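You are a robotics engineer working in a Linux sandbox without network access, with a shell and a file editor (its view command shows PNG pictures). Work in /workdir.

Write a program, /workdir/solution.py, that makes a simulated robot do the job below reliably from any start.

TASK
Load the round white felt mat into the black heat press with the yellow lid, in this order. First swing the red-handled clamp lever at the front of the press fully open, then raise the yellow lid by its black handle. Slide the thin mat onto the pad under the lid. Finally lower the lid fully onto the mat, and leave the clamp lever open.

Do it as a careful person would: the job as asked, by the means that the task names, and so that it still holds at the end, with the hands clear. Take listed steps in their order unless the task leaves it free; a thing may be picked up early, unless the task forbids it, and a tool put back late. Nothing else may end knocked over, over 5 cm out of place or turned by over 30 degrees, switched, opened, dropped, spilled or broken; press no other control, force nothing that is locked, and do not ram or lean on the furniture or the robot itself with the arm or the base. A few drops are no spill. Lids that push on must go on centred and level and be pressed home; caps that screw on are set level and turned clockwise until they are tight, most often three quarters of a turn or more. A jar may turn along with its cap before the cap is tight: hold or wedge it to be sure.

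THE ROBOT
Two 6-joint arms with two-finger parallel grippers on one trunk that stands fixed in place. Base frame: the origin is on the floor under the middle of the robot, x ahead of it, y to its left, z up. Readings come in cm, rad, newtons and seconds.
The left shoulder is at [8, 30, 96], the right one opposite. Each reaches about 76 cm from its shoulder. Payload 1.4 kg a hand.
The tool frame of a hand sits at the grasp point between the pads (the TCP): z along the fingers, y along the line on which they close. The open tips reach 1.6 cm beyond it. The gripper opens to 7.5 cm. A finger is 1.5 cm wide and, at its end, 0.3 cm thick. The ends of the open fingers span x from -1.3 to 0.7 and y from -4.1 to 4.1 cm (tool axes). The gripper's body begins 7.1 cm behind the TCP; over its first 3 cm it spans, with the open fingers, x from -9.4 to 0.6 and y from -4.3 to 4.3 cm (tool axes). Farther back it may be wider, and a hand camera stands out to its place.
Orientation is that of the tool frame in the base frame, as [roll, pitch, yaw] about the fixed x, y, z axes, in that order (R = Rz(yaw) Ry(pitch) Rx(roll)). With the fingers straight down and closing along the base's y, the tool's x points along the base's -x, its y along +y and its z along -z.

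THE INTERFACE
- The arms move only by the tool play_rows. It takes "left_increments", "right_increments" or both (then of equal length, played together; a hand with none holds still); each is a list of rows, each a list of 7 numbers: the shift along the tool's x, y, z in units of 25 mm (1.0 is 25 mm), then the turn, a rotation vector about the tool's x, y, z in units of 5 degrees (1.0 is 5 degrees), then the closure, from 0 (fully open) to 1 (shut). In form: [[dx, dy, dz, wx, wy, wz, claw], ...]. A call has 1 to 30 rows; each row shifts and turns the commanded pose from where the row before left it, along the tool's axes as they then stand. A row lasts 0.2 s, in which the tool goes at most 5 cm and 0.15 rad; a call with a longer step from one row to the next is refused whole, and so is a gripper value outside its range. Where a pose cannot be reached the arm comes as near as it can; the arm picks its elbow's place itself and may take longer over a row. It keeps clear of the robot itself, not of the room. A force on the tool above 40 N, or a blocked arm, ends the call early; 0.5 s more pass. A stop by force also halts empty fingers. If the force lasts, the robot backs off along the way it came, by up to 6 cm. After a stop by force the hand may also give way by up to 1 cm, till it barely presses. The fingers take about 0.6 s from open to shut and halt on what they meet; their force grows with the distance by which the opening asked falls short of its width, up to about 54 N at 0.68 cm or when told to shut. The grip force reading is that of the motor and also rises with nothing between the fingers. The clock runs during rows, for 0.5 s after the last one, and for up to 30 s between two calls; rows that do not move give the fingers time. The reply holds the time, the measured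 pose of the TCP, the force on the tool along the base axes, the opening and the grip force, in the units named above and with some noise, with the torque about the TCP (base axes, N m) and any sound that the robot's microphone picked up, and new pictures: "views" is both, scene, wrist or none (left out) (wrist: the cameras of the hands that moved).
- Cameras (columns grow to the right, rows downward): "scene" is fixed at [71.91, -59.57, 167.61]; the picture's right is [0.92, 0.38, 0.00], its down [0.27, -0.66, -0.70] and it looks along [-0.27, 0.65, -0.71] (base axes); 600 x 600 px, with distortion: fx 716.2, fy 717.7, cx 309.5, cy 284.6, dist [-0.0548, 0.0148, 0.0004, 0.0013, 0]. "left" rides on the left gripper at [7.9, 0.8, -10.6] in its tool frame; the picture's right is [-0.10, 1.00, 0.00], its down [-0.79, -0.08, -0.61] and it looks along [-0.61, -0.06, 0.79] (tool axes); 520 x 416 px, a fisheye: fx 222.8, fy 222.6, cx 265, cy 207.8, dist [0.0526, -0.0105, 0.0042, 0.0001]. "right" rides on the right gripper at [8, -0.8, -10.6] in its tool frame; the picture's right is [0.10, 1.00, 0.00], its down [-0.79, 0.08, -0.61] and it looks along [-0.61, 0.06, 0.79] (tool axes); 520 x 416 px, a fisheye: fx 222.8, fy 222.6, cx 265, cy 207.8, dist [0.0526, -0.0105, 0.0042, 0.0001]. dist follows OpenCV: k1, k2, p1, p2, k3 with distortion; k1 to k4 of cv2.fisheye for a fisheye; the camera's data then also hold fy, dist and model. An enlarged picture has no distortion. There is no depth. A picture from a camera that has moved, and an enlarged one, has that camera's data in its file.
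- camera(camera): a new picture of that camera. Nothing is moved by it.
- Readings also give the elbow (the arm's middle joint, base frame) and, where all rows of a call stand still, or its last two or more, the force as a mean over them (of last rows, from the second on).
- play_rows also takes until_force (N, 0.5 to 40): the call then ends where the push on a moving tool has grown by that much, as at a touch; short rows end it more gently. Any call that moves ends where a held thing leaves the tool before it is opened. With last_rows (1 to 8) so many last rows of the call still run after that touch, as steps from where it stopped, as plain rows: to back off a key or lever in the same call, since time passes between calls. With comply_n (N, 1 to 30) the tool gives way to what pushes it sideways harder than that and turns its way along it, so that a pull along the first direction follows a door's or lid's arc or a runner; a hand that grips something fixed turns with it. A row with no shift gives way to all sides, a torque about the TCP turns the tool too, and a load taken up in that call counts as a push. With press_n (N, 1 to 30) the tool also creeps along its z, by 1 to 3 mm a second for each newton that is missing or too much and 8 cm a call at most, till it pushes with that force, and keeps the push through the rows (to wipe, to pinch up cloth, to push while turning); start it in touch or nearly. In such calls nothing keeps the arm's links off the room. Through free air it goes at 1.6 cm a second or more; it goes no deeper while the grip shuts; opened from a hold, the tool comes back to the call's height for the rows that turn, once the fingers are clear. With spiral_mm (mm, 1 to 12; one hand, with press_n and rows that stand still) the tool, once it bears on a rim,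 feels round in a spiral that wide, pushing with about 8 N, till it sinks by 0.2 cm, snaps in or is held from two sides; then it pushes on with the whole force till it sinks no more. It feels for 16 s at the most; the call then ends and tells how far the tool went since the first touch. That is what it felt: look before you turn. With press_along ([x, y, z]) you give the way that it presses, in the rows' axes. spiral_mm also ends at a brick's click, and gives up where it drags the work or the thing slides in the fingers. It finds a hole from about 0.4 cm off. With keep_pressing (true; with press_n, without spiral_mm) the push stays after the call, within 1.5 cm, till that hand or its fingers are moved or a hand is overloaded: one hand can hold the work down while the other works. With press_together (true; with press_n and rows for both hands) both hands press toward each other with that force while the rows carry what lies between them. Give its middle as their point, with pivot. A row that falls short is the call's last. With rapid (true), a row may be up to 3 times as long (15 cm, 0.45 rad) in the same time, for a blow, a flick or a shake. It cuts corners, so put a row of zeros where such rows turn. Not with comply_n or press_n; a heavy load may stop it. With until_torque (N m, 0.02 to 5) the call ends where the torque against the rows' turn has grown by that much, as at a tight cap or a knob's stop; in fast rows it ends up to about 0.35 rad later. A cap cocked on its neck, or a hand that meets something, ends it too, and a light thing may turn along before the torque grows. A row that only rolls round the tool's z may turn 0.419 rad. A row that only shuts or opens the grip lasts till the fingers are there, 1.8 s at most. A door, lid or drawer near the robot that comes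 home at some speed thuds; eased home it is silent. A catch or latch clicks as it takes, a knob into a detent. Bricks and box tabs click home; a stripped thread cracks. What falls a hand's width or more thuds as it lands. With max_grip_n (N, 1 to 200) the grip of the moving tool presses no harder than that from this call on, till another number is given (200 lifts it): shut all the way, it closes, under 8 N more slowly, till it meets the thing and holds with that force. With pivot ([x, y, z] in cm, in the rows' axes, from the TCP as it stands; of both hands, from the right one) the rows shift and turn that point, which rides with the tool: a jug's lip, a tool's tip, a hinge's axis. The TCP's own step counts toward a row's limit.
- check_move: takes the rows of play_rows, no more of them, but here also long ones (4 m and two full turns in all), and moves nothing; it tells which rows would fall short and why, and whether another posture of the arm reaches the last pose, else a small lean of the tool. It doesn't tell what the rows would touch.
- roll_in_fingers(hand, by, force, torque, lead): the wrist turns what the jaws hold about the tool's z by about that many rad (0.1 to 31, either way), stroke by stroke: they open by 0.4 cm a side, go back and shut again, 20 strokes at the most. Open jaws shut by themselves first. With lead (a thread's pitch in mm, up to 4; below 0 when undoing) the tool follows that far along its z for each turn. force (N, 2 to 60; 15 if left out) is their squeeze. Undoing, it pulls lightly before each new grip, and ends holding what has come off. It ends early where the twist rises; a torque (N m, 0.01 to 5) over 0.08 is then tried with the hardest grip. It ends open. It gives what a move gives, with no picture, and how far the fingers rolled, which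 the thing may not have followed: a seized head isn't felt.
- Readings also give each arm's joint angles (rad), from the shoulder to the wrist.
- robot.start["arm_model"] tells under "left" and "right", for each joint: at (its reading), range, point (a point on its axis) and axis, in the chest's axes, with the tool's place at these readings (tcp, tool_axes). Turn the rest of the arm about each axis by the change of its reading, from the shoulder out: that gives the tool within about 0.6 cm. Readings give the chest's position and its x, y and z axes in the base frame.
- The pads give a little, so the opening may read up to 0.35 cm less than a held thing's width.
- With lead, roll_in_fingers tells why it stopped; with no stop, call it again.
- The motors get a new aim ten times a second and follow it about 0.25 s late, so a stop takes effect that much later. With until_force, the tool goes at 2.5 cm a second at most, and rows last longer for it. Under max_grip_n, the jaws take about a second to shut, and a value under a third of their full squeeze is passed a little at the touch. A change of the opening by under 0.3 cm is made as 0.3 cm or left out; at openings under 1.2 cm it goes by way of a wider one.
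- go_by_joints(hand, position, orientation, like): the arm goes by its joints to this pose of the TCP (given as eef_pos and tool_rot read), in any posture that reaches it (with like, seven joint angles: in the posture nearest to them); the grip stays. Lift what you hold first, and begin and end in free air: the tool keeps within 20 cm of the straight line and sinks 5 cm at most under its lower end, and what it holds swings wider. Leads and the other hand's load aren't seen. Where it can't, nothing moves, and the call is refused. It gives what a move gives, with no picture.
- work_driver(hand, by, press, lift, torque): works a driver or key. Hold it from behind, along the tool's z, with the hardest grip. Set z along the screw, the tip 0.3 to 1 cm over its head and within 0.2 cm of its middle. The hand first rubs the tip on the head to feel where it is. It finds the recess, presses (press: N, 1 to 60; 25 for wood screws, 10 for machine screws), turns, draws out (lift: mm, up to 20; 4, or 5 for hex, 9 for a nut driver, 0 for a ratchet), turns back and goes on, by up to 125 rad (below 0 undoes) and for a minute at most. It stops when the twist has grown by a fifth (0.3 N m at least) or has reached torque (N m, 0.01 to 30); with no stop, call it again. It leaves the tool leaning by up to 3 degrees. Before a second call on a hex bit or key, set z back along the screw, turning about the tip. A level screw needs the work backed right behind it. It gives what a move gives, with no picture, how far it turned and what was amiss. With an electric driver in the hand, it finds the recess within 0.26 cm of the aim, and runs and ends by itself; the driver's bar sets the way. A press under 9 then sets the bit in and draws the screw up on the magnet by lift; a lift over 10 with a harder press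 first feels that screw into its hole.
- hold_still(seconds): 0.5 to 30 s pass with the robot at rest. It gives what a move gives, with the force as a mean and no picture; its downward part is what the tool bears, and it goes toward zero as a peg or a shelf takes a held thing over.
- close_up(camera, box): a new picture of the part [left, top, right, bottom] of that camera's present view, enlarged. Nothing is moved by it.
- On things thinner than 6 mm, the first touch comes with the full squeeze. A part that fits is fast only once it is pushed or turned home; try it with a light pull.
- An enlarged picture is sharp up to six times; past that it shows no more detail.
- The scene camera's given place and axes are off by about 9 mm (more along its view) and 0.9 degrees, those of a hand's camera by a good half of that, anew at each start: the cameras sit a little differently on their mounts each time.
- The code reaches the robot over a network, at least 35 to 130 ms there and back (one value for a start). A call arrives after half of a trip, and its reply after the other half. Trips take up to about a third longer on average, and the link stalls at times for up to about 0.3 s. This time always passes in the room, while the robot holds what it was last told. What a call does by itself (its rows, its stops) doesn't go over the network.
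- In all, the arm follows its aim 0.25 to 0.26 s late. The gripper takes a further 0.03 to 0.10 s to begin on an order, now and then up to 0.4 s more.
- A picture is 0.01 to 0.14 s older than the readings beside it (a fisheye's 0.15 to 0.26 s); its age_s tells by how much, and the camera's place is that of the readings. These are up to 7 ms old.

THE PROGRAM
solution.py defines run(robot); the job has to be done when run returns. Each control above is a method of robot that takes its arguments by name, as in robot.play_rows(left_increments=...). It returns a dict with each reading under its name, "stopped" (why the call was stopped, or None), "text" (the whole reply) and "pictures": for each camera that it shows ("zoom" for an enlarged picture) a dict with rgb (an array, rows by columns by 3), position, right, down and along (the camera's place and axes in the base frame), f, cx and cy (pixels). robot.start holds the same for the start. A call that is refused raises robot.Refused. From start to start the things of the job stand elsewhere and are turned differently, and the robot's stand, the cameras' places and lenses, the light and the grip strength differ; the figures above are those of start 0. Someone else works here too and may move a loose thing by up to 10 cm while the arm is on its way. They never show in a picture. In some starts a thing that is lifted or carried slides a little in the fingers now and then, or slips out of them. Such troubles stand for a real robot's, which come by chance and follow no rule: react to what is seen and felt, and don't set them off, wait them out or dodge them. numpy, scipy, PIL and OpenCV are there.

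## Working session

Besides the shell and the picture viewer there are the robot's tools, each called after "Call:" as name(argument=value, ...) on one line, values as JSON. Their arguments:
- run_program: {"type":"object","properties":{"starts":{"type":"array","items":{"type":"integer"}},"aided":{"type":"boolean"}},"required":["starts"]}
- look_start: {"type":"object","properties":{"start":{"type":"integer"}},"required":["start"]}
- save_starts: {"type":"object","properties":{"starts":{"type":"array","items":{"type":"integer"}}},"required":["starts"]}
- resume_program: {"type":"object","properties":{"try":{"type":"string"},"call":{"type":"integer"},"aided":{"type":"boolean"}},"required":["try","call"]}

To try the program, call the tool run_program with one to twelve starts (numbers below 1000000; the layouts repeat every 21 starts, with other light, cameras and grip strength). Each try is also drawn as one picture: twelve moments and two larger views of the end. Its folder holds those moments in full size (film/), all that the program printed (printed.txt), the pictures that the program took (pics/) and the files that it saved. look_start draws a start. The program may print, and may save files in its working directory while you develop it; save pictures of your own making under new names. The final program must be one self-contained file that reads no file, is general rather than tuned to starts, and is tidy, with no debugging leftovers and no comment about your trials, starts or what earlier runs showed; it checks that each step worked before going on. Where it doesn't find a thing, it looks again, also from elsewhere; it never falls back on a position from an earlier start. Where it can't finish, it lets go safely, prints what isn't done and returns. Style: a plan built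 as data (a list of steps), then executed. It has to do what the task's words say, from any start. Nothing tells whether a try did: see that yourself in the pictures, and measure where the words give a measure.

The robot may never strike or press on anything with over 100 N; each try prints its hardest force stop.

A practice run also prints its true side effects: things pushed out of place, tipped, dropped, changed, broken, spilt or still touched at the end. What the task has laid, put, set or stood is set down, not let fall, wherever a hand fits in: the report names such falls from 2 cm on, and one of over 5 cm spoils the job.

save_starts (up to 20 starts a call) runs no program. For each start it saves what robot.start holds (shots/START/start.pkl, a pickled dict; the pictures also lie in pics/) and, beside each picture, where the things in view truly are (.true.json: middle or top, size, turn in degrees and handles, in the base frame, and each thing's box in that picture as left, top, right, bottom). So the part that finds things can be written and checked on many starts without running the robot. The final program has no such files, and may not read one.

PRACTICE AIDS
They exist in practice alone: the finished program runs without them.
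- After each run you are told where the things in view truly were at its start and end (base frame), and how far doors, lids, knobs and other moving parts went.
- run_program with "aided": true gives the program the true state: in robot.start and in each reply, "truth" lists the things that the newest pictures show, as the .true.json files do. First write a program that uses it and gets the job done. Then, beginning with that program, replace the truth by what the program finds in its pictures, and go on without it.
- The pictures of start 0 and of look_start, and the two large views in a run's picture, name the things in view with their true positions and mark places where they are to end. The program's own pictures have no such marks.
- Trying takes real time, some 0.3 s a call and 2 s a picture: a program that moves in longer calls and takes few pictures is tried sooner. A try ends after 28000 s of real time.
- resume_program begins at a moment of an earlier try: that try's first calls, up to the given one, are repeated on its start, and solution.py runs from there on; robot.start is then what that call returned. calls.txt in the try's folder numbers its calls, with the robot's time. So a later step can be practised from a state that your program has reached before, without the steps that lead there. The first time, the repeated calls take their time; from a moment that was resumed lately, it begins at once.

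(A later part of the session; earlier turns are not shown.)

```bash
cd /workdir && ls && cat build.sh && wc -l src/*.py && cat src/p1.py src/p2.py
```

```text
__pycache__
build.sh
dev
m.png
m0.png
m1.png
pics
runs
shots
solution.py
src
start0
summ.py
#!/bin/bash
# build.sh [extra dev files...]: no arguments builds the final program
cd /workdir; cat src/p[1-6].py "$@" > solution.py; python3 -m py_compile solution.py && wc -l solution.py
  172 src/p1.py
  271 src/p2.py
  240 src/p3.py
  180 src/p4.py
  480 src/p5.py
   60 src/p6.py
 1403 total
"""Load the round felt mat into the heat press.

The job is the list PLAN at the end of this file; every step acts and is then checked.

Lengths are in cm, angles in degrees unless said otherwise.  All planning is done in the press
frame: its origin lies on the table under the middle of the pad, x points to the back of the
press, y to the left of someone who faces it, z up.  A pose is a pair (position, rotation matrix).
"""
import contextlib
import copy
import itertools
from collections import Counter, namedtuple

import cv2
import numpy as np
from scipy.ndimage import gaussian_filter1d, map_coordinates
from scipy.spatial.transform import Rotation

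X, Y, Z = np.eye(3)


class Trouble(Exception):
    """A step cannot go on as it was meant to."""


# ---------------------------------------------------------------- geometry

def length(v):
    return np.linalg.norm(v, axis=-1)


def unit(v):
    return np.asarray(v, float) / (length(v)[..., None] + 1e-12)


def rotation(vector):
    return Rotation.from_rotvec(vector).as_matrix()


def rotation_vector(matrix):
    return Rotation.from_matrix(matrix).as_rotvec()


def about(axis, degrees):
    return rotation(np.multiply.outer(np.radians(degrees), axis))


def orthonormal(matrix):
    u, _, v = np.linalg.svd(matrix)
    return u @ v


def heading(azimuth, pitch, roll):
    """Tool rotation with the fingers along an azimuth and pitched down; at no roll the camera is below."""
    return about(Z, azimuth) @ about(Y, 90 + pitch) @ about(Z, roll)


def swung(pose, pivot, degrees):
    """The pose carried round an axis along y through the pivot."""
    turn = about(Y, degrees)
    return pivot + turn @ (pose[0] - pivot), turn @ pose[1]


def shifted(pose, shift):
    return pose[0] + shift, pose[1]


def backed(pose, distance):
    return shifted(pose, -distance * pose[1][:, 2])


def placing(point, turn, place):
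    """The pose with this rotation that puts a point of the tool frame at a place."""
    return place - turn @ point, turn


def glide(start, goal, count, point=np.zeros(3)):
    """Poses from one to the other, with a point of the tool frame going straight."""
    first, last = (pose[0] + pose[1] @ point for pose in (start, goal))
    spin = rotation_vector(goal[1] @ start[1].T)
    return [placing(point, rotation(spin * part) @ start[1], first + (last - first) * part)
            for part in np.linspace(0, 1, count + 1)[1:]]


def grid(*axes):
    return np.array(list(itertools.product(*axes)), float)


def circle(radius, count):
    angles = np.linspace(0, 2 * np.pi, count, endpoint=False)
    return radius * np.column_stack([np.cos(angles), np.sin(angles), np.zeros(count)])


class Box:
    """A box with rounded edges, turned about an axis along y."""

    def __init__(self, name, low, high, radius=0.0, colour=None, group=None, pivot=(0, 0, 0), turn=0.0):
        low, high = np.array(low, float), np.array(high, float)
        self.name, self.radius, self.colour, self.group = name, radius, colour, group
        self.centre, self.axes = swung(((low + high) / 2, np.eye(3)), np.array(pivot, float), turn)
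        self.half = np.maximum((high - low) / 2 - radius, 0)

    def distance(self, points):
        over = np.abs((points - self.centre) @ self.axes) - self.half
        return length(np.maximum(over, 0)) + np.minimum(over.max(-1), 0) - self.radius

    def depth(self, eye, rays):
        """How far each ray goes till it meets the box."""
        start, way = (eye - self.centre) @ self.axes, rays @ self.axes + 1e-9
        walls = np.sign(way) * (self.half + self.radius)
        near, far = ((-walls - start) / way).max(1), ((walls - start) / way).min(1)
        depth = np.where((near < far) & (near > 0), near, np.inf)
        hit = np.flatnonzero(np.isfinite(depth))
        if self.radius > 0.2:
            along = near[hit, None] + (far - near)[hit, None] * np.linspace(0, 1, 24) ** 2
            inside = self.distance(eye + along[..., None] * rays[hit, None]) < 0.01
            depth[hit] = np.where(inside, along, np.inf).min(1)
        return depth

    def rims(self, eye):
        """Points that may lie on the outline as seen from the eye, with tangents and outward normals."""
        points, tangents = [], []
        for axis in np.flatnonzero(self.half > 0.1):
            half = np.roll(self.half, -axis)
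            count = max(1, int(2 * half[0]))
            along = ((2 * np.arange(count) + 1) / count - 1) * half[0]
            points.append(np.roll(grid(along, {-half[1], half[1]}, {-half[2], half[2]}), axis, axis=1))
            tangents.append(np.tile(self.axes[:, axis], (len(points[-1]), 1)))
        points, tangents = np.vstack(points * 2) @ self.axes.T + self.centre, np.vstack(tangents * 2)
        normals = unit(np.cross(points - eye, tangents)) * np.repeat([1, -1], len(points) // 2)[:, None]
        return points + self.radius * normals, tangents, normals


# ---------------------------------------------------------------- the press and the mat

HINGE = np.array([14.0, 0.0, 12.0])
LEVER_PIVOT = np.array([-12.8, 0.0, 7.0])
LEVER_LEAN = 11.6                               # of the shut lever, from upright
LEVER_TRAVEL = 65.0
LID_TRAVEL = 65.0
PAD_TOP, PAD_HALF = 7.2, 10.5
BASE_TOP, BASE_HALF = 6.0, 12.5
HANDLE_X, HANDLE_HALF = -8.0, 7.0               # the two uprights of the lid's handle
MAT_RADIUS, MAT_THICKNESS = 8.7, 0.3
TABLE_THICKNESS = 3.0


def press_parts(lid, lever):
    on_lid = dict(group="lid", pivot=HINGE, turn=lid)
    on_lever = dict(group="lever", pivot=LEVER_PIVOT, turn=-LEVER_LEAN - lever)
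    return [
        Box("base", [-14, -BASE_HALF, 0.2], [20, BASE_HALF, BASE_TOP], 0.5, "dark"),
        Box("controls", [-16.3, -10.5, 2], [-13, -3, 5]),
        Box("hinge", [14.5, -5.95, 5], [19.5, 5.95, 15.8], 0.3, "dark"),
        Box("pad", [-PAD_HALF, -PAD_HALF, BASE_TOP], [PAD_HALF, PAD_HALF, PAD_TOP], 0.1, "red"),
        Box("plate", [-10.5, -10.5, 7.5], [10.5, 10.5, 8.3], 0.1, "dark", **on_lid),
        Box("lid", [-10.93, -10.93, 8.22], [10.93, 10.93, 11.2], 0.95, "yellow", **on_lid),
        Box("label", [-4.25, -4, 11.2], [-0.75, 4, 11.25], 0.0, "pale", **on_lid),
        Box("beam", [1.6, -2.4, 10.5], [14.7, 2.4, 12.65], 0.15, "dark", **on_lid),
        Box("tongue", [-14.7, -1.3, 8.6], [-10, 1.3, 10.8], 0.1, **on_lid),
        Box("handle", [-8.98, -7.98, 16.22], [-7.02, 7.98, 18.18], 0.98, "dark", **on_lid),
        Box("handle", [-8.95, 6.05, 10], [-7.05, 7.95, 18.15], 0.95, "dark", **on_lid),
        Box("handle", [-8.95, -7.95, 10], [-7.05, -6.05, 18.15], 0.95, "dark", **on_lid),
        Box("bail", LEVER_PIVOT + [-0.5, -2.2, 0], LEVER_PIVOT + [0.5, 2.2, 5], 0.3, **on_lever),
        Box("lever", LEVER_PIVOT + [-0.5, -0.5, 0], LEVER_PIVOT + [0.5, 0.5, 9], 0.5, **on_lever),
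        Box("lever", LEVER_PIVOT + [-0.95, -0.95, 8.2], LEVER_PIVOT + [0.95, 0.95, 14.15], 0.75, "red", **on_lever),
    ]


def lever_point(lever, radius):
    return swung((LEVER_PIVOT + radius * Z, np.eye(3)), LEVER_PIVOT, -LEVER_LEAN - lever)[0]


# ---------------------------------------------------------------- seeing

FIELDS = ("yellow", "red", "dark", "pale")

# Outline points with their tangents, the normals along which a colour field falls, and that field.
Edges = namedtuple("Edges", "points tangents normals field")


class View:
    """A picture with its camera; `fields` tells how yellow, red, dark and pale each pixel is."""

    def __init__(self, picture):
        self.eye = np.array(picture["position"], float)
        self.axes = orthonormal(np.column_stack([picture[key] for key in ("right", "down", "along")]))
        self.focal = np.array([picture["f"], picture.get("fy", picture["f"])])
        self.middle = np.array([picture["cx"], picture["cy"]])
        self.fisheye = picture.get("model") == "fisheye"
        self.lens = np.append(picture.get("dist", []), np.zeros(5))[:5]
        red, green, blue = cv2.GaussianBlur(picture["rgb"].astype(np.float32), (0, 0), 0.7).transpose(2, 0, 1)
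        level = np.maximum(np.maximum(red, green), blue) + 40
        self.fields = np.array([(np.minimum(red, 1.2 * green) - blue) / level, (red - 1.25 * green) / level,
                                np.log(300 / level) / 2, 2 * blue / (level - 10)])
        self.clear = np.zeros(level.shape, np.uint8)
        self.clear[4:-4, 4:-4] = 1
        if self.fisheye:
            rows, columns = np.indices(level.shape)
            self.clear[np.hypot(rows - rows.mean(), columns - columns.mean()) > 0.47 * level.shape[1]] = 0

    def hide(self, points):
        """Leave out the part of the picture that a body with these corners covers."""
        outline = cv2.convexHull(self.project(points).round().astype(np.int32))
        cv2.fillConvexPoly(self.clear, outline, 0)
        cv2.polylines(self.clear, [outline], True, 0, 5)

    def placed(self, eye, axes):
        view = copy.copy(self)
        view.eye, view.axes = eye, axes
        return view

    def within(self, origin, axes):
        """The same view, told in the frame that has this origin and these axes."""
        return self.placed((self.eye - origin) @ axes, axes.T @ self.axes)

    def distort(self, xy):
        square = (xy ** 2).sum(-1, keepdims=True)
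        if self.fisheye:
            return xy * np.polyval(np.append(self.lens[3::-1], 1), square)
        k1, k2, p1, p2, k3 = self.lens
        return xy * (np.polyval([k3, k2, k1, 1], square) + 2 * (xy @ [p2, p1])[..., None]) + square * [p2, p1]

    def project(self, points):
        local = (points - self.eye) @ self.axes
        if self.fisheye:
            xy = unit(local[..., :2]) * np.arctan2(length(local[..., :2]), local[..., 2])[..., None]
        else:
            xy = np.clip(local[..., :2] / np.maximum(local[..., 2:], 1e-3), -1.5, 1.5)
        return self.distort(xy) * self.focal + self.middle

    def ray(self, pixel):
        xy = goal = (pixel - self.middle) / self.focal
        for _ in range(6):
            xy = xy + goal - self.distort(xy)
        return self.axes @ np.append(xy, length(xy) / np.tan(length(xy) + 1e-9) if self.fisheye else 1)

    def shows(self, pixels):
        return map_coordinates(self.clear, [pixels[..., 1], pixels[..., 0]], order=0) > 0

    def sample(self, field, pixels):
        where = np.broadcast_arrays(field, pixels[..., 1], pixels[..., 0])
        return map_coordinates(self.fields, where, order=1, mode="nearest")

    def contrast(self, edges, points, spread):
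        """How well the edges show when put at these points; several sets of points may be given at once."""
        step = edges.normals * spread / self.focal[0] * length(points - self.eye)[..., None]
        inner, outer = self.project(points - step), self.project(points + step)
        fall = self.sample(edges.field, inner) - self.sample(edges.field, outer)
        return (np.clip(fall, -0.1, 0.2) * (self.shows(inner) & self.shows(outer))).mean(-1) / 0.2

    def search(self, field, pixels, across, reach):
        """Where along each normal the field falls, in pixels, and how much that is to be trusted."""
        steps = np.arange(-reach - 3, reach + 3.1, 0.5)
        line = pixels[:, None] + steps[:, None] * across[:, None]
        beside = across[:, None, ::-1] * [1.2, -1.2]
        profile = sum(self.sample(field[:, None], line + side * beside) for side in (-1, 0, 1)) / 3
        fall, steps = -8 * gaussian_filter1d(profile, 2, axis=1, order=1)[:, 5:-5], steps[6:-6]
        before, here, after = fall[:, :-2], fall[:, 1:-1], fall[:, 2:]
        score = (np.minimum(here, 0.3) + 0.1 * here) * (1 - 0.4 * (steps / reach) ** 2)
        score[(here < before) | (here < after)] = 0
        best = np.arange(len(pixels)), score.argmax(1)
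        fine = (before[best] - after[best]) / (2 * (before[best] - 2 * here[best] + after[best]) - 1e-9)
        return steps[best[1]] + 0.5 * np.clip(fine, -0.5, 0.5), np.clip((score[best] - 0.04) / 0.1, 0, 1)

    def align(self, edges, move, spread, reaches, values=None):
        """Fit the values for which move(values, points) lays the edges on the picture.

        `spread` tells how far from zero each value is likely to be.  Returns the values, a mask of
        the points that were matched and one of those that lie in the picture.
        """
        spread = np.array(spread, float)
        values = np.zeros(len(spread)) if values is None else values
        for reach in reaches:
            pixels = self.project(move(values, edges.points))
            along, out = (self.project(move(values, edges.points + 0.05 * way)) - pixels
                          for way in (edges.tangents, edges.normals))
            across = unit(along[:, ::-1] * [-1, 1])
            across *= np.sign((across * out).sum(1))[:, None]
            offset, trust = self.search(edges.field, pixels, across, reach)
            shown = self.shows(pixels)
            slopes = np.column_stack([((self.project(move(values + step, edges.points)) - pixels) * across).sum(1)
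                                      for step in 1e-3 * np.diag(spread)]) / (1e-3 * spread)
            change = np.zeros(len(spread))
            for scale in np.maximum(reach / np.array([1, 2, 4, 6, 6]), 0.6):
                weight = shown * trust / (1 + ((offset - slopes @ change) / scale) ** 2) ** 2 / 2
                change = np.linalg.solve(slopes.T @ (slopes * weight[:, None]) + np.diag(spread ** -2),
                                         slopes.T @ (weight * offset) - values / spread ** 2)
            values = values + change
        return values, shown & (trust > 0.3) & (np.abs(offset - slopes @ change) < 1.3), shown


def press_edges(eye, lid, lever):
    """The outlines of the press that show from the eye, and the moving group that each belongs to."""
    parts = press_parts(lid, lever)
    rims = {index: part.rims(eye) for index, part in enumerate(parts) if part.colour}
    points, tangents, normals = (np.vstack(arrays) for arrays in zip(*rims.values()))
    owner = np.concatenate([np.full(len(rim[0]), index) for index, rim in rims.items()])
    step = 0.012 * length(points - eye)[:, None] ** 0.8 * normals
    inner, outer = (np.argmin([part.depth(eye, unit(side - eye)) for part in parts] + [np.full(len(side), 1e9)], 0)
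                    for side in (points - step, points + step))
    colours = np.array([part.colour or "metal" for part in parts] + ["room"])
    field, sign = np.zeros(len(points), int), np.zeros(len(points))
    seen = (inner == owner) & (colours[inner] != colours[outer])
    for colour in ("dark", "red", "yellow"):
        for side, way in ((inner, 1), (outer, -1)):
            chosen = seen & (colours[side] == colour) & ((colour != "dark") | (colours[outer] != "metal"))
            field[chosen], sign[chosen] = FIELDS.index(colour), way
    keep = sign != 0
    groups = np.array([part.group for part in parts])[owner[keep]]
    return Edges(points[keep], tangents[keep], (normals * sign[:, None])[keep], field[keep]), groups


# A view placed in the press frame, the angles that it shows and the share of each group's outline that fits.
Sighting = namedtuple("Sighting", "view lid lever fit lid_fit lever_fit")


def fit_press(view, lid, lever, swing=0.0, play=0.1, doubt=2.0):
    """Correct a view, given roughly in the press frame, and the angles of the lid and the lever.

    The camera may be turned by as much as `swing` and off its place by about `doubt`; the angles
    may be off by about `play`.
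    """
    rough, values = view, np.zeros(8)

    def move(values, points):
        points = points.copy()
        for group, pivot, angle in (("lid", HINGE, values[6]), ("lever", LEVER_PIVOT, -values[7])):
            points[groups == group] = (points[groups == group] - pivot) @ about(Y, angle).T + pivot
        return (points - rough.eye - values[:3]) @ rotation(values[3:6]) + rough.eye

    if swing:
        edges, _ = press_edges(view.eye, lid, lever)
        count = int(np.radians(swing) * view.focal[0] / 5.8)
        tilts = np.arange(-count, count + 1) * 5.8 / view.focal[0]
        turns = grid(tilts, tilts, [0]) @ view.axes.T
        values[3:6] = turns[view.contrast(edges, (edges.points - view.eye) @ rotation(turns) + view.eye, 5).argmax()]
    for reaches in ((12, 8), (5, 3, 2)):
        edges, groups = press_edges(view.eye, lid, lever)
        values, matched, shown = rough.align(edges, move, [doubt] * 3 + [doubt / 20] * 3 + [play] * 2, reaches, values)
        view = rough.placed(rough.eye + values[:3], rotation(values[3:6]) @ rough.axes)
        lid, lever, values[6:] = lid + values[6], lever + values[7], 0
    shares = [matched[chosen].sum() / max(shown[chosen].sum(), least) for chosen, least in
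              ((shown, 120), (groups == "lid", 40), (groups == "lever", 10))]
    return Sighting(view, lid, lever, *shares)


def find_press(view):
    """The origin and axes of the shut press in the view's own frame, or None."""
    yellow, red, dark, pale = view.fields
    masks = {"yellow": np.clip((yellow - 0.22) / 0.12, 0, 1), "red": np.clip((red - 0.2) / 0.12, 0, 1),
             "dark": np.clip((dark - 0.2) / 0.15, 0, 1) * (yellow < 0.15) * (red < 0.05),
             "pale": np.clip((pale - 1.2) / 0.15, 0, 1) * (dark < 0.3)}
    label, grip = np.array([-2.5, 0, 11.3]), lever_point(0, 11.2)
    patches = [("yellow", grid([-5.5, 0.5, 4, 8], [-8.5, -5.5, 5.5, 8.5], [11.3]), 2.0),
               ("pale", label + grid([-1, 1], [-3, 0, 3], [0]), 1.0),
               ("red", np.array([lever_point(0, radius) for radius in (9.5, 11.2, 13)]), 1.0),
               ("dark", grid([HANDLE_X], [-6, -3, 0, 3, 6], [17.2]), 0.7),
               ("dark", np.vstack([grid([4, 8, 12], [0], [12.7]), grid([17], [-4, 0, 4], [15.8])]), 1.0)]
    amid_yellow = cv2.morphologyEx(masks["yellow"], cv2.MORPH_CLOSE, np.ones((35, 35)))
    headings = about(Z, np.arange(0, 360, 5))
    guesses = []
    for mask, anchor in ((masks["red"], grip), (masks["pale"] * amid_yellow, label)):
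        _, _, stats, centres = cv2.connectedComponentsWithStats((mask > 0.6).astype(np.uint8))
        for centre in centres[(stats[:, 4] > 40) & (stats[:, 4] < 4000)]:
            ray = view.ray(centre)
            for height in np.arange(55.0, 111.0, 2.5) if ray[2] < -0.1 else ():
                origins = view.eye + ray * (height + anchor[2] - view.eye[2]) / ray[2] - headings @ anchor
                score = 0
                for colour, points, weight in patches:
                    pixels = view.project(origins[:, None] + points @ headings.transpose(0, 2, 1))
                    score = score + weight * map_coordinates(masks[colour], pixels.T[::-1], order=1).mean(0)
                guesses.append((score.max(), origins[score.argmax()], headings[score.argmax()]))
    best, found = 0.45, None
    for score, origin, axes in sorted(guesses, key=lambda guess: -guess[0])[:8]:
        seen = fit_press(view.within(origin, axes), 0, 0)
        axes = view.axes @ seen.view.axes.T
        if score > 3.3 and axes[2, 2] > 0.99 and seen.fit > best:
            upright = about(Z, np.degrees(np.arctan2(axes[1, 0] - axes[0, 1], axes[0, 0] + axes[1, 1])))
            best, found = seen.fit, (view.eye - axes @ seen.view.eye, upright)
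    return found


def find_mat(view, height, xs, ys, share=0.35):
    """The middle of the mat, if it lies flat at this height near one of the given places; else None.

    At least this share of its rim has to show, with white inside it.
    """
    rim = circle(1, 72)
    edges = Edges(MAT_RADIUS * rim, np.cross(Z, rim), rim, np.full(len(rim), FIELDS.index("pale")))
    places = grid(xs, ys, [height + MAT_THICKNESS / 2])
    inside = view.project(places[:, None] + circle(MAT_RADIUS / 2, 8))
    bright = (view.sample(FIELDS.index("dark"), inside) < 0.35).mean(1) > 0.3
    scale = view.focal[0] / length(view.eye - places)                   # pixels a cm
    breadth = 2 * MAT_RADIUS * scale * np.abs(unit(view.eye - places)[:, 2])
    scores = view.contrast(edges, edges.points + places[:, None], 1.2 * scale[:, None, None]) * bright * (breadth > 8)
    if scores.max() <= 0 or breadth[scores.argmax()] < 22:
        return None
    place = places[scores.argmax()]
    upper = np.sign(((edges.points + place - view.eye) * rim).sum(1) * (view.eye - place)[2])   # the far rim shows its top
    edges = edges._replace(points=edges.points + np.outer(upper, MAT_THICKNESS / 2 * Z))
    shift, matched, _ = view.align(edges, lambda values, points: points + place + values, [2, 2, 0.15], (14, 10, 6, 3))
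    if matched.mean() < share or abs(shift[2]) > 1.5 or view.contrast(edges, edges.points + place + shift, 3) < 0.2:
        return None
    inside = view.project(place + shift + (MAT_RADIUS - 1.2) * rim[matched])
    whiteness = view.sample(FIELDS.index("pale"), inside) - view.sample(FIELDS.index("dark"), inside)
    return np.append((place + shift)[:2], height + MAT_THICKNESS) if np.median(whiteness) > 0.97 else None


def find_table_edge(view):
    """The table's edge before the press: how clearly it shows, its x where y is 0 and its slope dx/dy."""
    ys = np.arange(-20.0, 42.0, 2.0)
    edges = Edges(None, None, np.tile(X, (len(ys), 1)), np.full(len(ys), FIELDS.index("dark")))
    lines = grid(np.arange(-40, -15.5, 0.1), np.arange(-0.2, 0.201, 0.005))
    upper = (lines[:, :1] + lines[:, 1:] * ys)[..., None] * X + ys[:, None] * Y
    lower = upper - TABLE_THICKNESS * Z * (upper[..., :1] > view.eye[0])        # it shows from the front only
    scores = sum(view.contrast(edges, points, spread) for points in (upper, lower) for spread in (0.5, 1.5)) / 2
    return (scores.max(), *lines[scores.argmax()])


# The outer and the inner outline of a finger as its camera sees them; y counts from the finger's inner face.
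FINGER_OUTLINES = (([[0.65, 0.16, 1.68], [0.77, 0.63, -1.47], [1.0, 2.0, -5.44], [1.11, 1.92, -6.98]], 1),
                   ([[0.2, 0.0, 1.53], [-0.84, 0.0, 1.23], [-4.74, 0.0, -4.64]], -1))
HAND_OUTLINE = np.vstack([grid([-0.3, -3], [-4.3, 4.3], [-7.1, -8.1]), grid([-1.5], [-2, 2], [-13, -18])])


def fit_mount(view, gap):
    """Correct a hand camera's view, given in its tool frame, by the open fingers; also the share that fits."""
    rows = []
    for side, (corners, outward) in itertools.product((-1, 1), FINGER_OUTLINES):
        corners = (np.array(corners) + gap / 2 * Y) * [1, side, 1]
        for a, b in zip(corners, corners[1:]):
            count = int(length(b - a) / 0.3) + 2
            rows += [(a + (b - a) * (i + 0.5) / count, unit(b - a), side * outward * Y) for i in range(count)]
    edges = Edges(*np.array(rows).transpose(1, 0, 2), np.full(len(rows), FIELDS.index("dark")))
    shifts = grid(*[np.arange(-1.5, 1.51, 0.15)] * 3)
    shift = shifts[view.contrast(edges, edges.points + shifts[:, None], 2.5).argmax()]
    values, matched, _ = view.align(
        edges, lambda values, points: (points - view.eye) @ rotation(values[3:]).T + view.eye + values[:3],
        [0.5] * 3 + [0.004] * 3, (5, 3, 2), np.append(shift, [0, 0, 0]))
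    turn = rotation(values[3:])
    return view.within(view.eye - turn @ view.eye + values[:3], turn), matched.mean()
```

```bash
cd /workdir && cat src/p3.py src/p4.py
```

```text
# ---------------------------------------------------------------- the arms

FULL_GAP = 7.5
STIFFNESS = np.array([80.0, 80.0, 80.0, 17.0, 17.0, 14.0])          # of the joints, in N m / rad
REST = np.array([0.0, -0.65, 2.2, 1.0, np.pi / 2, 0.0])             # joint angles of a folded arm
JOINT_MARGIN = 0.06                                                 # rad kept from the ends of their ranges
CHASSIS = (Box("chassis", [-8, -42.5, 80], [16, 42.5, 86]), Box("chassis", [-7, -7, 0], [7, 7, 81], 7),
           Box("chassis", [1.5, -34.5, 82], [10.5, -25.5, 101], 4.5), Box("chassis", [1.5, 25.5, 82], [10.5, 34.5, 101], 4.5))

# Balls (x, y, z, radius) in the tool frame that fill a finger, y from its inner face, and the rest of the hand.
FINGER = np.array([[x, radius, z, radius] for z, radius, xs in (
    (1.3, 0.2, (0.45, -0.6)), (0.0, 0.25, (0.45, -1.4)), (-1.5, 0.3, (0.45, -2.3)), (-3.2, 0.6, (0.3, -3.2)),
    (-5.2, 1.0, (0.0, -2.4, -4.7)), (-6.6, 1.0, (0.0, -4.3, -8.4))) for x in xs])
HAND = np.array([[x, y, -8.6, 1.6] for x in (-7.9, -4.4, -0.9) for y in (-2.8, 0, 2.8)]
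                + [[-4.35, 0, z, 3.1] for z in (-11.5, -14.5, -17.0)]
                + [[1, 0, -13.3, 0.9], [3, 0, -12.7, 0.9], [5.3, 0, -12.0, 0.9], [8.4, 0, -11.0, 2.0]])
FINGERS = 2 * len(FINGER)


class Chain:
    """The kinematics of one arm in the base frame, for many postures at once."""

    def __init__(self, start, side):
        model, chest, axes = start["arm_model"][side], start["chest position"], np.array(start["chest axes"])
        self.used = np.flatnonzero(length(np.array(model["axis"])) > 0.5)
        self.at, self.ranges = np.array(model["at"])[self.used], np.array(model["range"])[self.used]
        self.points = np.array(model["point"])[self.used] @ axes + chest
        self.axes = unit(np.array(model["axis"])[self.used] @ axes)
        self.tool = np.array(model["tcp"]) @ axes + chest, orthonormal((np.array(model["tool_axes"]) @ axes).T)
        centre = self.points[5] + self.axes[5] * ((self.points[4] - self.points[5]) @ self.axes[5])
        self.wrist = (centre - self.tool[0]) @ self.tool[1]
        self.links = length(np.diff(np.vstack([self.points[1:4], centre]), axis=0))
        self.signs = np.sign([self.axes[0, 2], 1, 1, 1, -self.axes[4] @ self.tool[1][:, 0]])
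        self.zero = self.at[:5] - self.signs * self.angles(self.tool[0][None], self.tool[1][None])[0]

    def forward(self, joints):
        """Tool positions and rotations, and the points and axes of the joints."""
        turn, shift, points, axes = np.tile(np.eye(3), (len(joints), 1, 1)), np.zeros((len(joints), 3)), [], []
        for point, axis, angle in zip(self.points, self.axes, (joints - self.at).T):
            points.append(turn @ point + shift)
            axes.append(turn @ axis)
            turn = turn @ rotation(np.outer(angle, axis))
            shift = points[-1] - turn @ point
        return turn @ self.tool[0] + shift, turn @ self.tool[1], np.stack(points, 1), np.stack(axes, 1)

    def angles(self, positions, turns):
        """The swing, the three angles in the arm's plane and the wrist's bend out of it."""
        upper, fore, last = self.links
        wrist, fingers = positions + turns @ self.wrist - self.points[0], turns[:, :, 2]
        ahead = unit(wrist * [1, 1, 0])
        dip = np.arctan2((fingers * ahead).sum(1), fingers[:, 2]) % (2 * np.pi)
        shoulder = self.points[1] - self.points[0]
        out = length(wrist[:, :2]) - length(shoulder[:2]) - last * np.sin(dip)
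        up = wrist[:, 2] - shoulder[2] - last * np.cos(dip)
        elbow = np.arccos(np.clip((out ** 2 + up ** 2 - upper ** 2 - fore ** 2) / (2 * upper * fore), -1, 1))
        lean = np.arctan2(out, up) - np.arctan2(fore * np.sin(elbow), upper + fore * np.cos(elbow))
        return np.column_stack([np.arctan2(ahead[:, 1], ahead[:, 0]), lean, elbow, dip - lean - elbow,
                                np.arcsin(np.clip((fingers * np.cross(Z, ahead)).sum(1), -1, 1))])

    def inverse(self, positions, turns):
        """Joint angles for the poses, and how far (rad) each is from the limits; below 0 it is out of reach."""
        joints = np.column_stack([self.zero + self.signs * self.angles(positions, turns), np.zeros(len(positions))])
        _, reached, _, axes = self.forward(joints)
        joints[:, 5] = (rotation_vector(turns @ reached.transpose(0, 2, 1)) * axes[:, 5]).sum(1)
        missed = length(self.forward(joints)[0] - positions) > 0.4
        return joints, np.where(missed, -1, self.slack(joints))

    def slack(self, joints):
        """How far the joints are from their ends, from a stretched elbow and from a folded wrist."""
        low = np.maximum(self.ranges[:, 0], [-9, -9, self.zero[2] + 0.2, -9, self.zero[4] - 1.33, -9])
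        high = np.minimum(self.ranges[:, 1], [9, 9, 9, 9, self.zero[4] + 1.33, 9])
        return np.minimum(joints - low, high - joints).min(-1)

    def loaded(self, joints, forces, torques):
        """The joint aims at which the soft arm stands in these postures while it exerts forces and torques."""
        positions, _, points, axes = self.forward(joints)
        moments = np.cross((positions[:, None] - points) / 100, forces[..., None, :]) + torques[..., None, :]
        return joints + (axes * moments).sum(-1) / STIFFNESS

    def balls(self, joints, gap, twist):
        """Centres and radii of balls that fill the fingers, the hand and the arm."""
        positions, turns, points, _ = self.forward(joints)
        finger = FINGER + [0, gap / 2, 0, 0]
        hand = np.vstack([finger, finger * [1, -1, 1, 1], HAND])
        wrist = positions + turns @ self.wrist
        links = [wrist + out * unit(points[:, 4] - wrist) for out in (4.7, 6.8)] + [(points[:, 3] + points[:, 4]) / 2]
        links += [points[:, 3] + (points[:, 2] - points[:, 3]) * part for part in np.linspace(0, 1, 6)]
        links += [(points[:, 1] + 2 * points[:, 2]) / 3]
        centres = np.concatenate([positions[:, None] + hand[:, :3] @ (turns @ twist).transpose(0, 2, 1),
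                                  np.stack(links, 1)], 1)
        return centres, np.append(hand[:, 3], np.full(len(links), 3.7))


def stacked(poses):
    return np.array([pose[0] for pose in poses]), np.array([pose[1] for pose in poses])


class Arm:
    """One arm with its camera.  Poses are true ones in the press frame; `aim` and `read` are the robot's own.

    The readings are off by a shift and by a twist of the tool.  Each look at the press measures both:
    `origin` is where the readings put the press.
    """

    def __init__(self, robot, side):
        self.robot, self.side, self.chain = robot, side, Chain(robot.start, side)
        self.take(robot.start)
        self.aim, self.asked_gap = self.read, FULL_GAP
        self.origin, self.axes, self.twist = np.zeros(3), np.eye(3), np.eye(3)
        self.located_in = REST                  # the posture of the last look that measured them
        self.mount, self.mount_fit = None, -1.0
        self.calibrate(View(robot.start["pictures"][side]))
        self.halt(robot.start)

    def take(self, reply):
        side = self.side
        self.read = np.array(reply[side + "_eef_pos"]), Rotation.from_euler("xyz", reply[side + "_tool_rot"]).as_matrix()
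        self.joints = np.array(reply[side + "_joint angles"])[self.chain.used]
        self.gap = reply[side + "_finger_gap"]

    def halt(self, reply):
        """Make the pose in this reply the robot's aim, so that later rows start from a known place."""
        self.take(reply)
        self.aim = self.read
        position, orientation, like = (reply[f"{self.side}_{key}"] for key in ("eef_pos", "tool_rot", "joint angles"))
        with contextlib.suppress(self.robot.Refused):
            self.take(self.robot.go_by_joints(hand=self.side, position=position, orientation=orientation, like=like))

    @property
    def pose(self):
        return (self.read[0] - self.origin) @ self.axes, self.axes.T @ self.read[1] @ self.twist

    @property
    def folded(self):
        return np.abs(self.joints - REST).max() < 0.2

    def to_base(self, pose):
        return self.origin + pose[0] @ self.axes.T, self.axes @ pose[1] @ self.twist.T

    def solve(self, poses):
        return self.chain.inverse(*self.to_base(stacked(poses)))

    def balls(self, joints, gap):
        """The arm's balls in the press frame and in the base frame, and their radii."""
        centres, radii = self.chain.balls(joints, gap, self.twist)
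        return (centres - self.origin) @ self.axes, centres, radii

    # -- the camera

    def calibrate(self, view):
        mount, fit = fit_mount(view.within(*self.read), self.gap)
        if fit > self.mount_fit:
            self.mount, self.mount_fit = (mount.eye, mount.axes), fit

    def view(self):
        """A new picture of the hand's camera, placed in the press frame by the readings."""
        reply = self.robot.camera(camera=self.side)
        view = View(reply["pictures"][self.side])
        if self.gap > FULL_GAP - 0.1:
            self.calibrate(view)
        return self.mounted(view)

    def mounted(self, view):
        view, (position, turn) = view.placed(*self.mount), self.pose
        finger = np.vstack([corners for corners, _ in FINGER_OUTLINES]) + self.gap / 2 * Y
        for outline in (finger, finger * [1, -1, 1], HAND_OUTLINE):
            view.hide(outline)
        return view.placed(position + turn @ view.eye, turn @ view.axes)

    def coverage(self, pose, points):
        """The share of the points that the camera has well within its picture from this pose."""
        rays = unit(((points - pose[0]) @ pose[1] - self.mount[0]) @ self.mount[1])
        return np.mean((rays[:, 2] > 0.55) & (np.abs(rays[:, 1]) < 0.65))

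    def relocate(self, view):
        """Learn the errors of the readings from a view that has been fitted to the press."""
        turn = view.axes @ self.mount[1].T
        self.origin = self.read[0] - self.axes @ (view.eye - turn @ self.mount[0])
        self.twist = self.read[1].T @ self.axes @ turn
        self.located_in = self.joints

    # -- moving

    def play(self, aims, gap=None, step=3.0, **options):
        """Send the aim through poses in the base frame; False if the robot stopped on the way."""
        self.asked_gap = self.asked_gap if gap is None else gap
        closure = float(np.clip(1 - self.asked_gap / FULL_GAP, 0, 1))
        rows, (position, turn) = [], self.aim
        for goal in aims:
            way, spin = goal[0] - position, rotation_vector(turn.T @ goal[1])
            count = max(1, int(np.ceil(max(length(way) / step, length(spin) / min(0.12, step / 20)))))
            for _ in range(count):
                rows.append([*map(float, np.append(way @ turn / 2.5, np.degrees(spin) / 5) / count), closure])
                position, turn = position + way / count, turn @ rotation(spin / count)
        self.aim = position, turn
        for first in range(0, len(rows), 30):
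            reply = self.robot.play_rows(**{self.side + "_increments": rows[first:first + 30]}, **options)
            if reply["stopped"] or "out of reach" in reply["text"]:
                self.halt(reply)
                return False
            self.take(reply)
        return True

    def play_joints(self, joints, **options):
        return self.play(list(zip(*self.chain.forward(joints)[:2])), **options)

    def fingers(self, gap, force=200):
        self.play([self.aim], gap, max_grip_n=force)

    def relax(self):
        """Bring the aim back to where the hand is, so that it stops pushing."""
        self.play([self.read])

    def move(self, *poses, step=1.5, gap=None):
        """Go through nearby poses in straight lines, keeping the present allowance for the arm's sag."""
        sag = np.clip(self.aim[0] - self.read[0], [-0.7, -0.7, 0.0], 0.7)
        if not self.play([shifted(self.to_base(pose), sag) for pose in poses], gap, step):
            raise Trouble(f"the {self.side} arm met something")

    def settle(self, pose, rounds=4, within=0.15):
        goal = self.to_base(pose)
        for _ in range(rounds):
            way, spin = goal[0] - self.read[0], rotation_vector(goal[1] @ self.read[1].T)
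            if length(way) < within and length(spin) < within / 7:
                break
            if length(way) > 3 or length(goal[0] - self.aim[0]) > 3:
                raise Trouble(f"the {self.side} hand did not get to its place")
            if not self.play([(self.aim[0] + way, rotation(spin) @ self.aim[1])]):
                raise Trouble(f"the {self.side} arm met something")

    def go(self, *poses, **options):
        self.move(*poses, **options)
        self.settle(poses[-1])

    def pushing(self, poses, forces, torques=np.zeros(3)):
        """Joint aims for passing through the poses while the hand exerts these forces (N) and torques (N m)."""
        aims = self.chain.loaded(self.solve(poses)[0], np.asarray(forces) @ self.axes.T, torques @ self.axes.T)
        return np.clip(aims, *(self.chain.ranges + [0.01, -0.01]).T)


# ---------------------------------------------------------------- looking and getting about

JOINT_REACH = np.array([45.0, 40.0, 30.0, 20.0, 15.0, 8.0])         # about how far each joint swings the hand, cm / rad
TRAVEL_ROOM, TRAVEL_SLACK = 3.5, 0.25                               # cm from things and rad from the joints' limits
LOOKOUTS = [(np.array(place, float), heading(azimuth, pitch, 0)) for place, azimuth, pitch in (
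    ((-28, 4, 30), -10, 45), ((-24, 20, 26), -25, 50), ((-26, -12, 30), 10, 45), ((-18, 32, 24), -40, 55))]
STAND_OFFS = ((9, 3), (9, -3), (6, 7), (7, 0), (3, 6))              # back and up from a place, for a look beforehand
LOOK_RANGE = 20.0                                                   # the change of posture over which a look holds good
TABLE = Box("table", [-100, -100, -10], [100, 100, 0])
# The table beside and behind the press is left to the other things that stand there.
KEEP_OUT = [Box("others", [8, 16.5, -10], [80, 44, 40], 8), Box("others", [8, -44, -10], [80, -16.5, 40], 8),
            Box("others", [-12, 40, -10], [80, 80, 3.5]), Box("others", [-12, -80, -10], [80, -40, 3.5])]


def apart(posture, other):
    return length((posture - other) * JOINT_REACH)


def between(start, goal):
    return np.linspace(start, goal, int(apart(start, goal) / 2.5) + 2)[1:]


class Cell:
    """The robot at the press: what is known of both, and safe ways from one pose to another."""

    def __init__(self, robot):
        self.robot, self.arms = robot, [Arm(robot, side) for side in ("right", "left")]
        self.frame = None
        self.lid = self.lever = 0.0
        self.chance = np.random.default_rng(0)

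    def scene(self):
        return View(self.robot.camera(camera="scene")["pictures"]["scene"])

    def sight(self, view, swing, measure):
        """Fit a view to the press; None if it does not fit.  With `measure` the lid and the lever are fitted too."""
        play = 4 if measure else 0.3
        seen, loose = (fit_press(view, self.lid, self.lever, swing, play, doubt) for doubt in (0.4, 2.0))
        seen = loose if loose.fit > seen.fit + 0.04 else seen
        if measure and seen.lid_fit < 0.5:
            others = [fit_press(view, lid, self.lever, swing, play) for lid in np.linspace(0, LID_TRAVEL, 9)]
            seen = max([seen] + [other for other in others if other.lid_fit > 0.55], key=lambda other: other.fit)
        if measure and self.lever > 0 and seen.lever_fit < 0.3:
            others = [fit_press(seen.view, seen.lid, lever, 0, play, 0.4) for lever in np.linspace(0, LEVER_TRAVEL, 9)]
            seen = max([seen] + [other for other in others if other.lever_fit > 0.5], key=lambda other: other.lever_fit)
        return seen if seen.fit > 0.47 and length(seen.view.eye - view.eye) < 6 else None

    def survey(self, measure=False):
        return self.sight(self.scene().within(*self.frame), 2, measure)

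    def look(self, arm, measure=False):
        seen = self.sight(arm.view(), 9, measure)
        if seen and not measure:
            arm.relocate(seen.view)
        return seen

    def sightings(self, measure=False):
        """Fitted views of the press, first from where the cameras are and then from other places."""
        looks = [lambda: self.look(self.arm, measure), lambda: self.survey(measure)]
        for pose in [None] + LOOKOUTS:
            if pose is not None:
                if self.rate(self.arm, [pose], self.arm.gap) < 1:
                    continue
                self.travel(self.arm, pose)
            yield from filter(None, (look() for look in (looks[::-1] if measure else looks)))

    def room(self, arm, joints, gap, touch=(), table=TABLE, parts=None):
        """The clearance of each posture.  The fingers may touch the parts named in `touch`."""
        centres, in_base, radii = arm.balls(joints, gap)
        rooms = [(box.distance(in_base) - radii).min(1) for box in CHASSIS]
        for box in (parts or press_parts(self.lid, self.lever)) + KEEP_OUT + [table]:
            first = FINGERS if box.name in touch else 0
            rooms.append((box.distance(centres[:, first:]) - radii[first:]).min(1))
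        for other in self.arms:
            if other is not arm:
                _, theirs, sizes = other.balls(REST[None], FULL_GAP)
                rooms.append((length(in_base[:, :, None] - theirs[0, FINGERS - 1:]) - radii[:, None]
                              - sizes[FINGERS - 1:]).min((1, 2)))
        return np.min(rooms, 0)

    def rate(self, arm, poses, gap, **options):
        """How well the arm can pass through the poses, by clearance and joint limits; below 0 it cannot."""
        joints, slack = arm.solve(poses)
        if slack.min() < JOINT_MARGIN:
            return -10.0
        return min(self.room(arm, joints, gap, **options).min() - 0.3, 10 * slack.min(), 3)

    def choose(self, ways, gap, least=0.0, **options):
        """The arm and the list of poses, out of the given ones, that leave the most room; earlier ones are preferred."""
        rated = [(self.rate(arm, poses, gap, **options), arm, poses) for arm in self.arms for poses in ways]
        rated = [(min(rate, 2) - 0.5 * (arm is not self.arm), arm, poses) for rate, arm, poses in rated if rate > least]
        if not rated:
            raise Trouble("no hand can get there")
        return max(rated, key=lambda entry: entry[0])[1:]

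    def route(self, arm, goal, gap):
        """Postures that lead to the goal clear of everything, found by growing a tree from either end.

        Near the ends the clearance and the distance from the joints' limits may be as small as they are there.
        """
        ends = np.array([arm.joints, goal])
        end_room, end_slack = self.room(arm, ends, gap), arm.chain.slack(ends)

        def free_part(start, aim):
            path = between(start, aim)
            away = apart(path[:, None], ends)
            free = self.room(arm, path, gap) > np.minimum((end_room - 0.4 + 0.1 * away).min(1), TRAVEL_ROOM)
            free &= arm.chain.slack(path) > np.minimum((end_slack - 0.03 + 0.003 * away).min(1), TRAVEL_SLACK)
            return path[:np.append(free, False).argmin()], free.all()

        def grow(tree, aim, steps=None):
            branch = min(tree, key=lambda branch: apart(branch[-1], aim))
            part, arrived = free_part(branch[-1], aim)
            tree.append(branch + list(part[:steps]))
            return arrived

        def shortened(path):
            corners, done = [path[0]], 0
            while done < len(path) - 1:
                done = next((i for i in range(len(path) - 1, done + 1, -3) if free_part(path[done], path[i])[1]), done + 1)
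                corners.append(path[done])
            return [corners[0], *np.vstack([between(a, b) for a, b in zip(corners, corners[1:])])]

        trees = [[[end]] for end in ends]
        for ours, theirs in [trees, trees[::-1]] * 300:
            if grow(theirs, ours[-1][-1]):
                path = trees[0][-1] + trees[1][-1][-2::-1]
                return np.array(shortened(shortened(path[::-1])[::-1])[1:])
            aim = ends[0] + (goal - ends[0]) * self.chance.random() + self.chance.normal(0, 0.4, 6)
            grow(theirs, np.clip(aim, *(arm.chain.ranges + [TRAVEL_SLACK, -TRAVEL_SLACK]).T), 6)
        raise Trouble(f"the {arm.side} arm finds no free way")

    def swing(self, arm, joints, gap=None):
        gap = arm.asked_gap if gap is None else gap
        if not arm.play_joints(self.route(arm, joints, max(gap, arm.gap)), gap=gap, step=4.0):
            raise Trouble(f"the {arm.side} arm was stopped on its way")

    def park(self, arm):
        if not arm.folded:
            self.swing(arm, REST, FULL_GAP)

    def travel(self, arm, pose, gap=None):
        """Take the hand to a pose in free air, with the other arm out of the way."""
        if arm is not self.arm:
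            self.park(self.arm)
            self.arm = arm
        joints, slack = arm.solve([pose])
        if slack[0] < 0:
            raise Trouble(f"the {arm.side} arm cannot reach its place")
        self.swing(arm, joints[0], gap)

    def locate_hand(self, arm, pose, gap):
        """Measure the errors of the readings near a pose but well clear of things; False if no look fits."""
        if apart(arm.solve([pose])[0][0], arm.located_in) < LOOK_RANGE:
            return True
        parts = np.array([part.centre for part in press_parts(self.lid, self.lever)])
        stops = [shifted(backed(pose, back), up * Z) for back, up in STAND_OFFS]
        rated = [(self.rate(arm, [stop], gap), arm.coverage(stop, parts), stop) for stop in stops]
        for rate, coverage, stop in sorted(rated, key=lambda entry: -entry[0] / 20 - entry[1]):
            if rate > 0.5 and coverage > 0.4:
                self.travel(arm, stop, gap)
                if self.look(arm):
                    return True
        return False

    def approach(self, arm, pose, gap):
        """Travel to a pose and put the hand there exactly, by looks at the press; returns what it saw."""
        located = self.locate_hand(arm, pose, gap)
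        self.travel(arm, pose, gap)
        for _ in range(2):
            seen = self.look(arm)
            if not (seen or located):
                raise Trouble(f"the {arm.side} hand does not see the press")
            close = length(arm.pose[0] - pose[0]) < 1.5
            arm.go(pose)
            if seen and close:
                break
        return seen.view if seen else arm.view()
```

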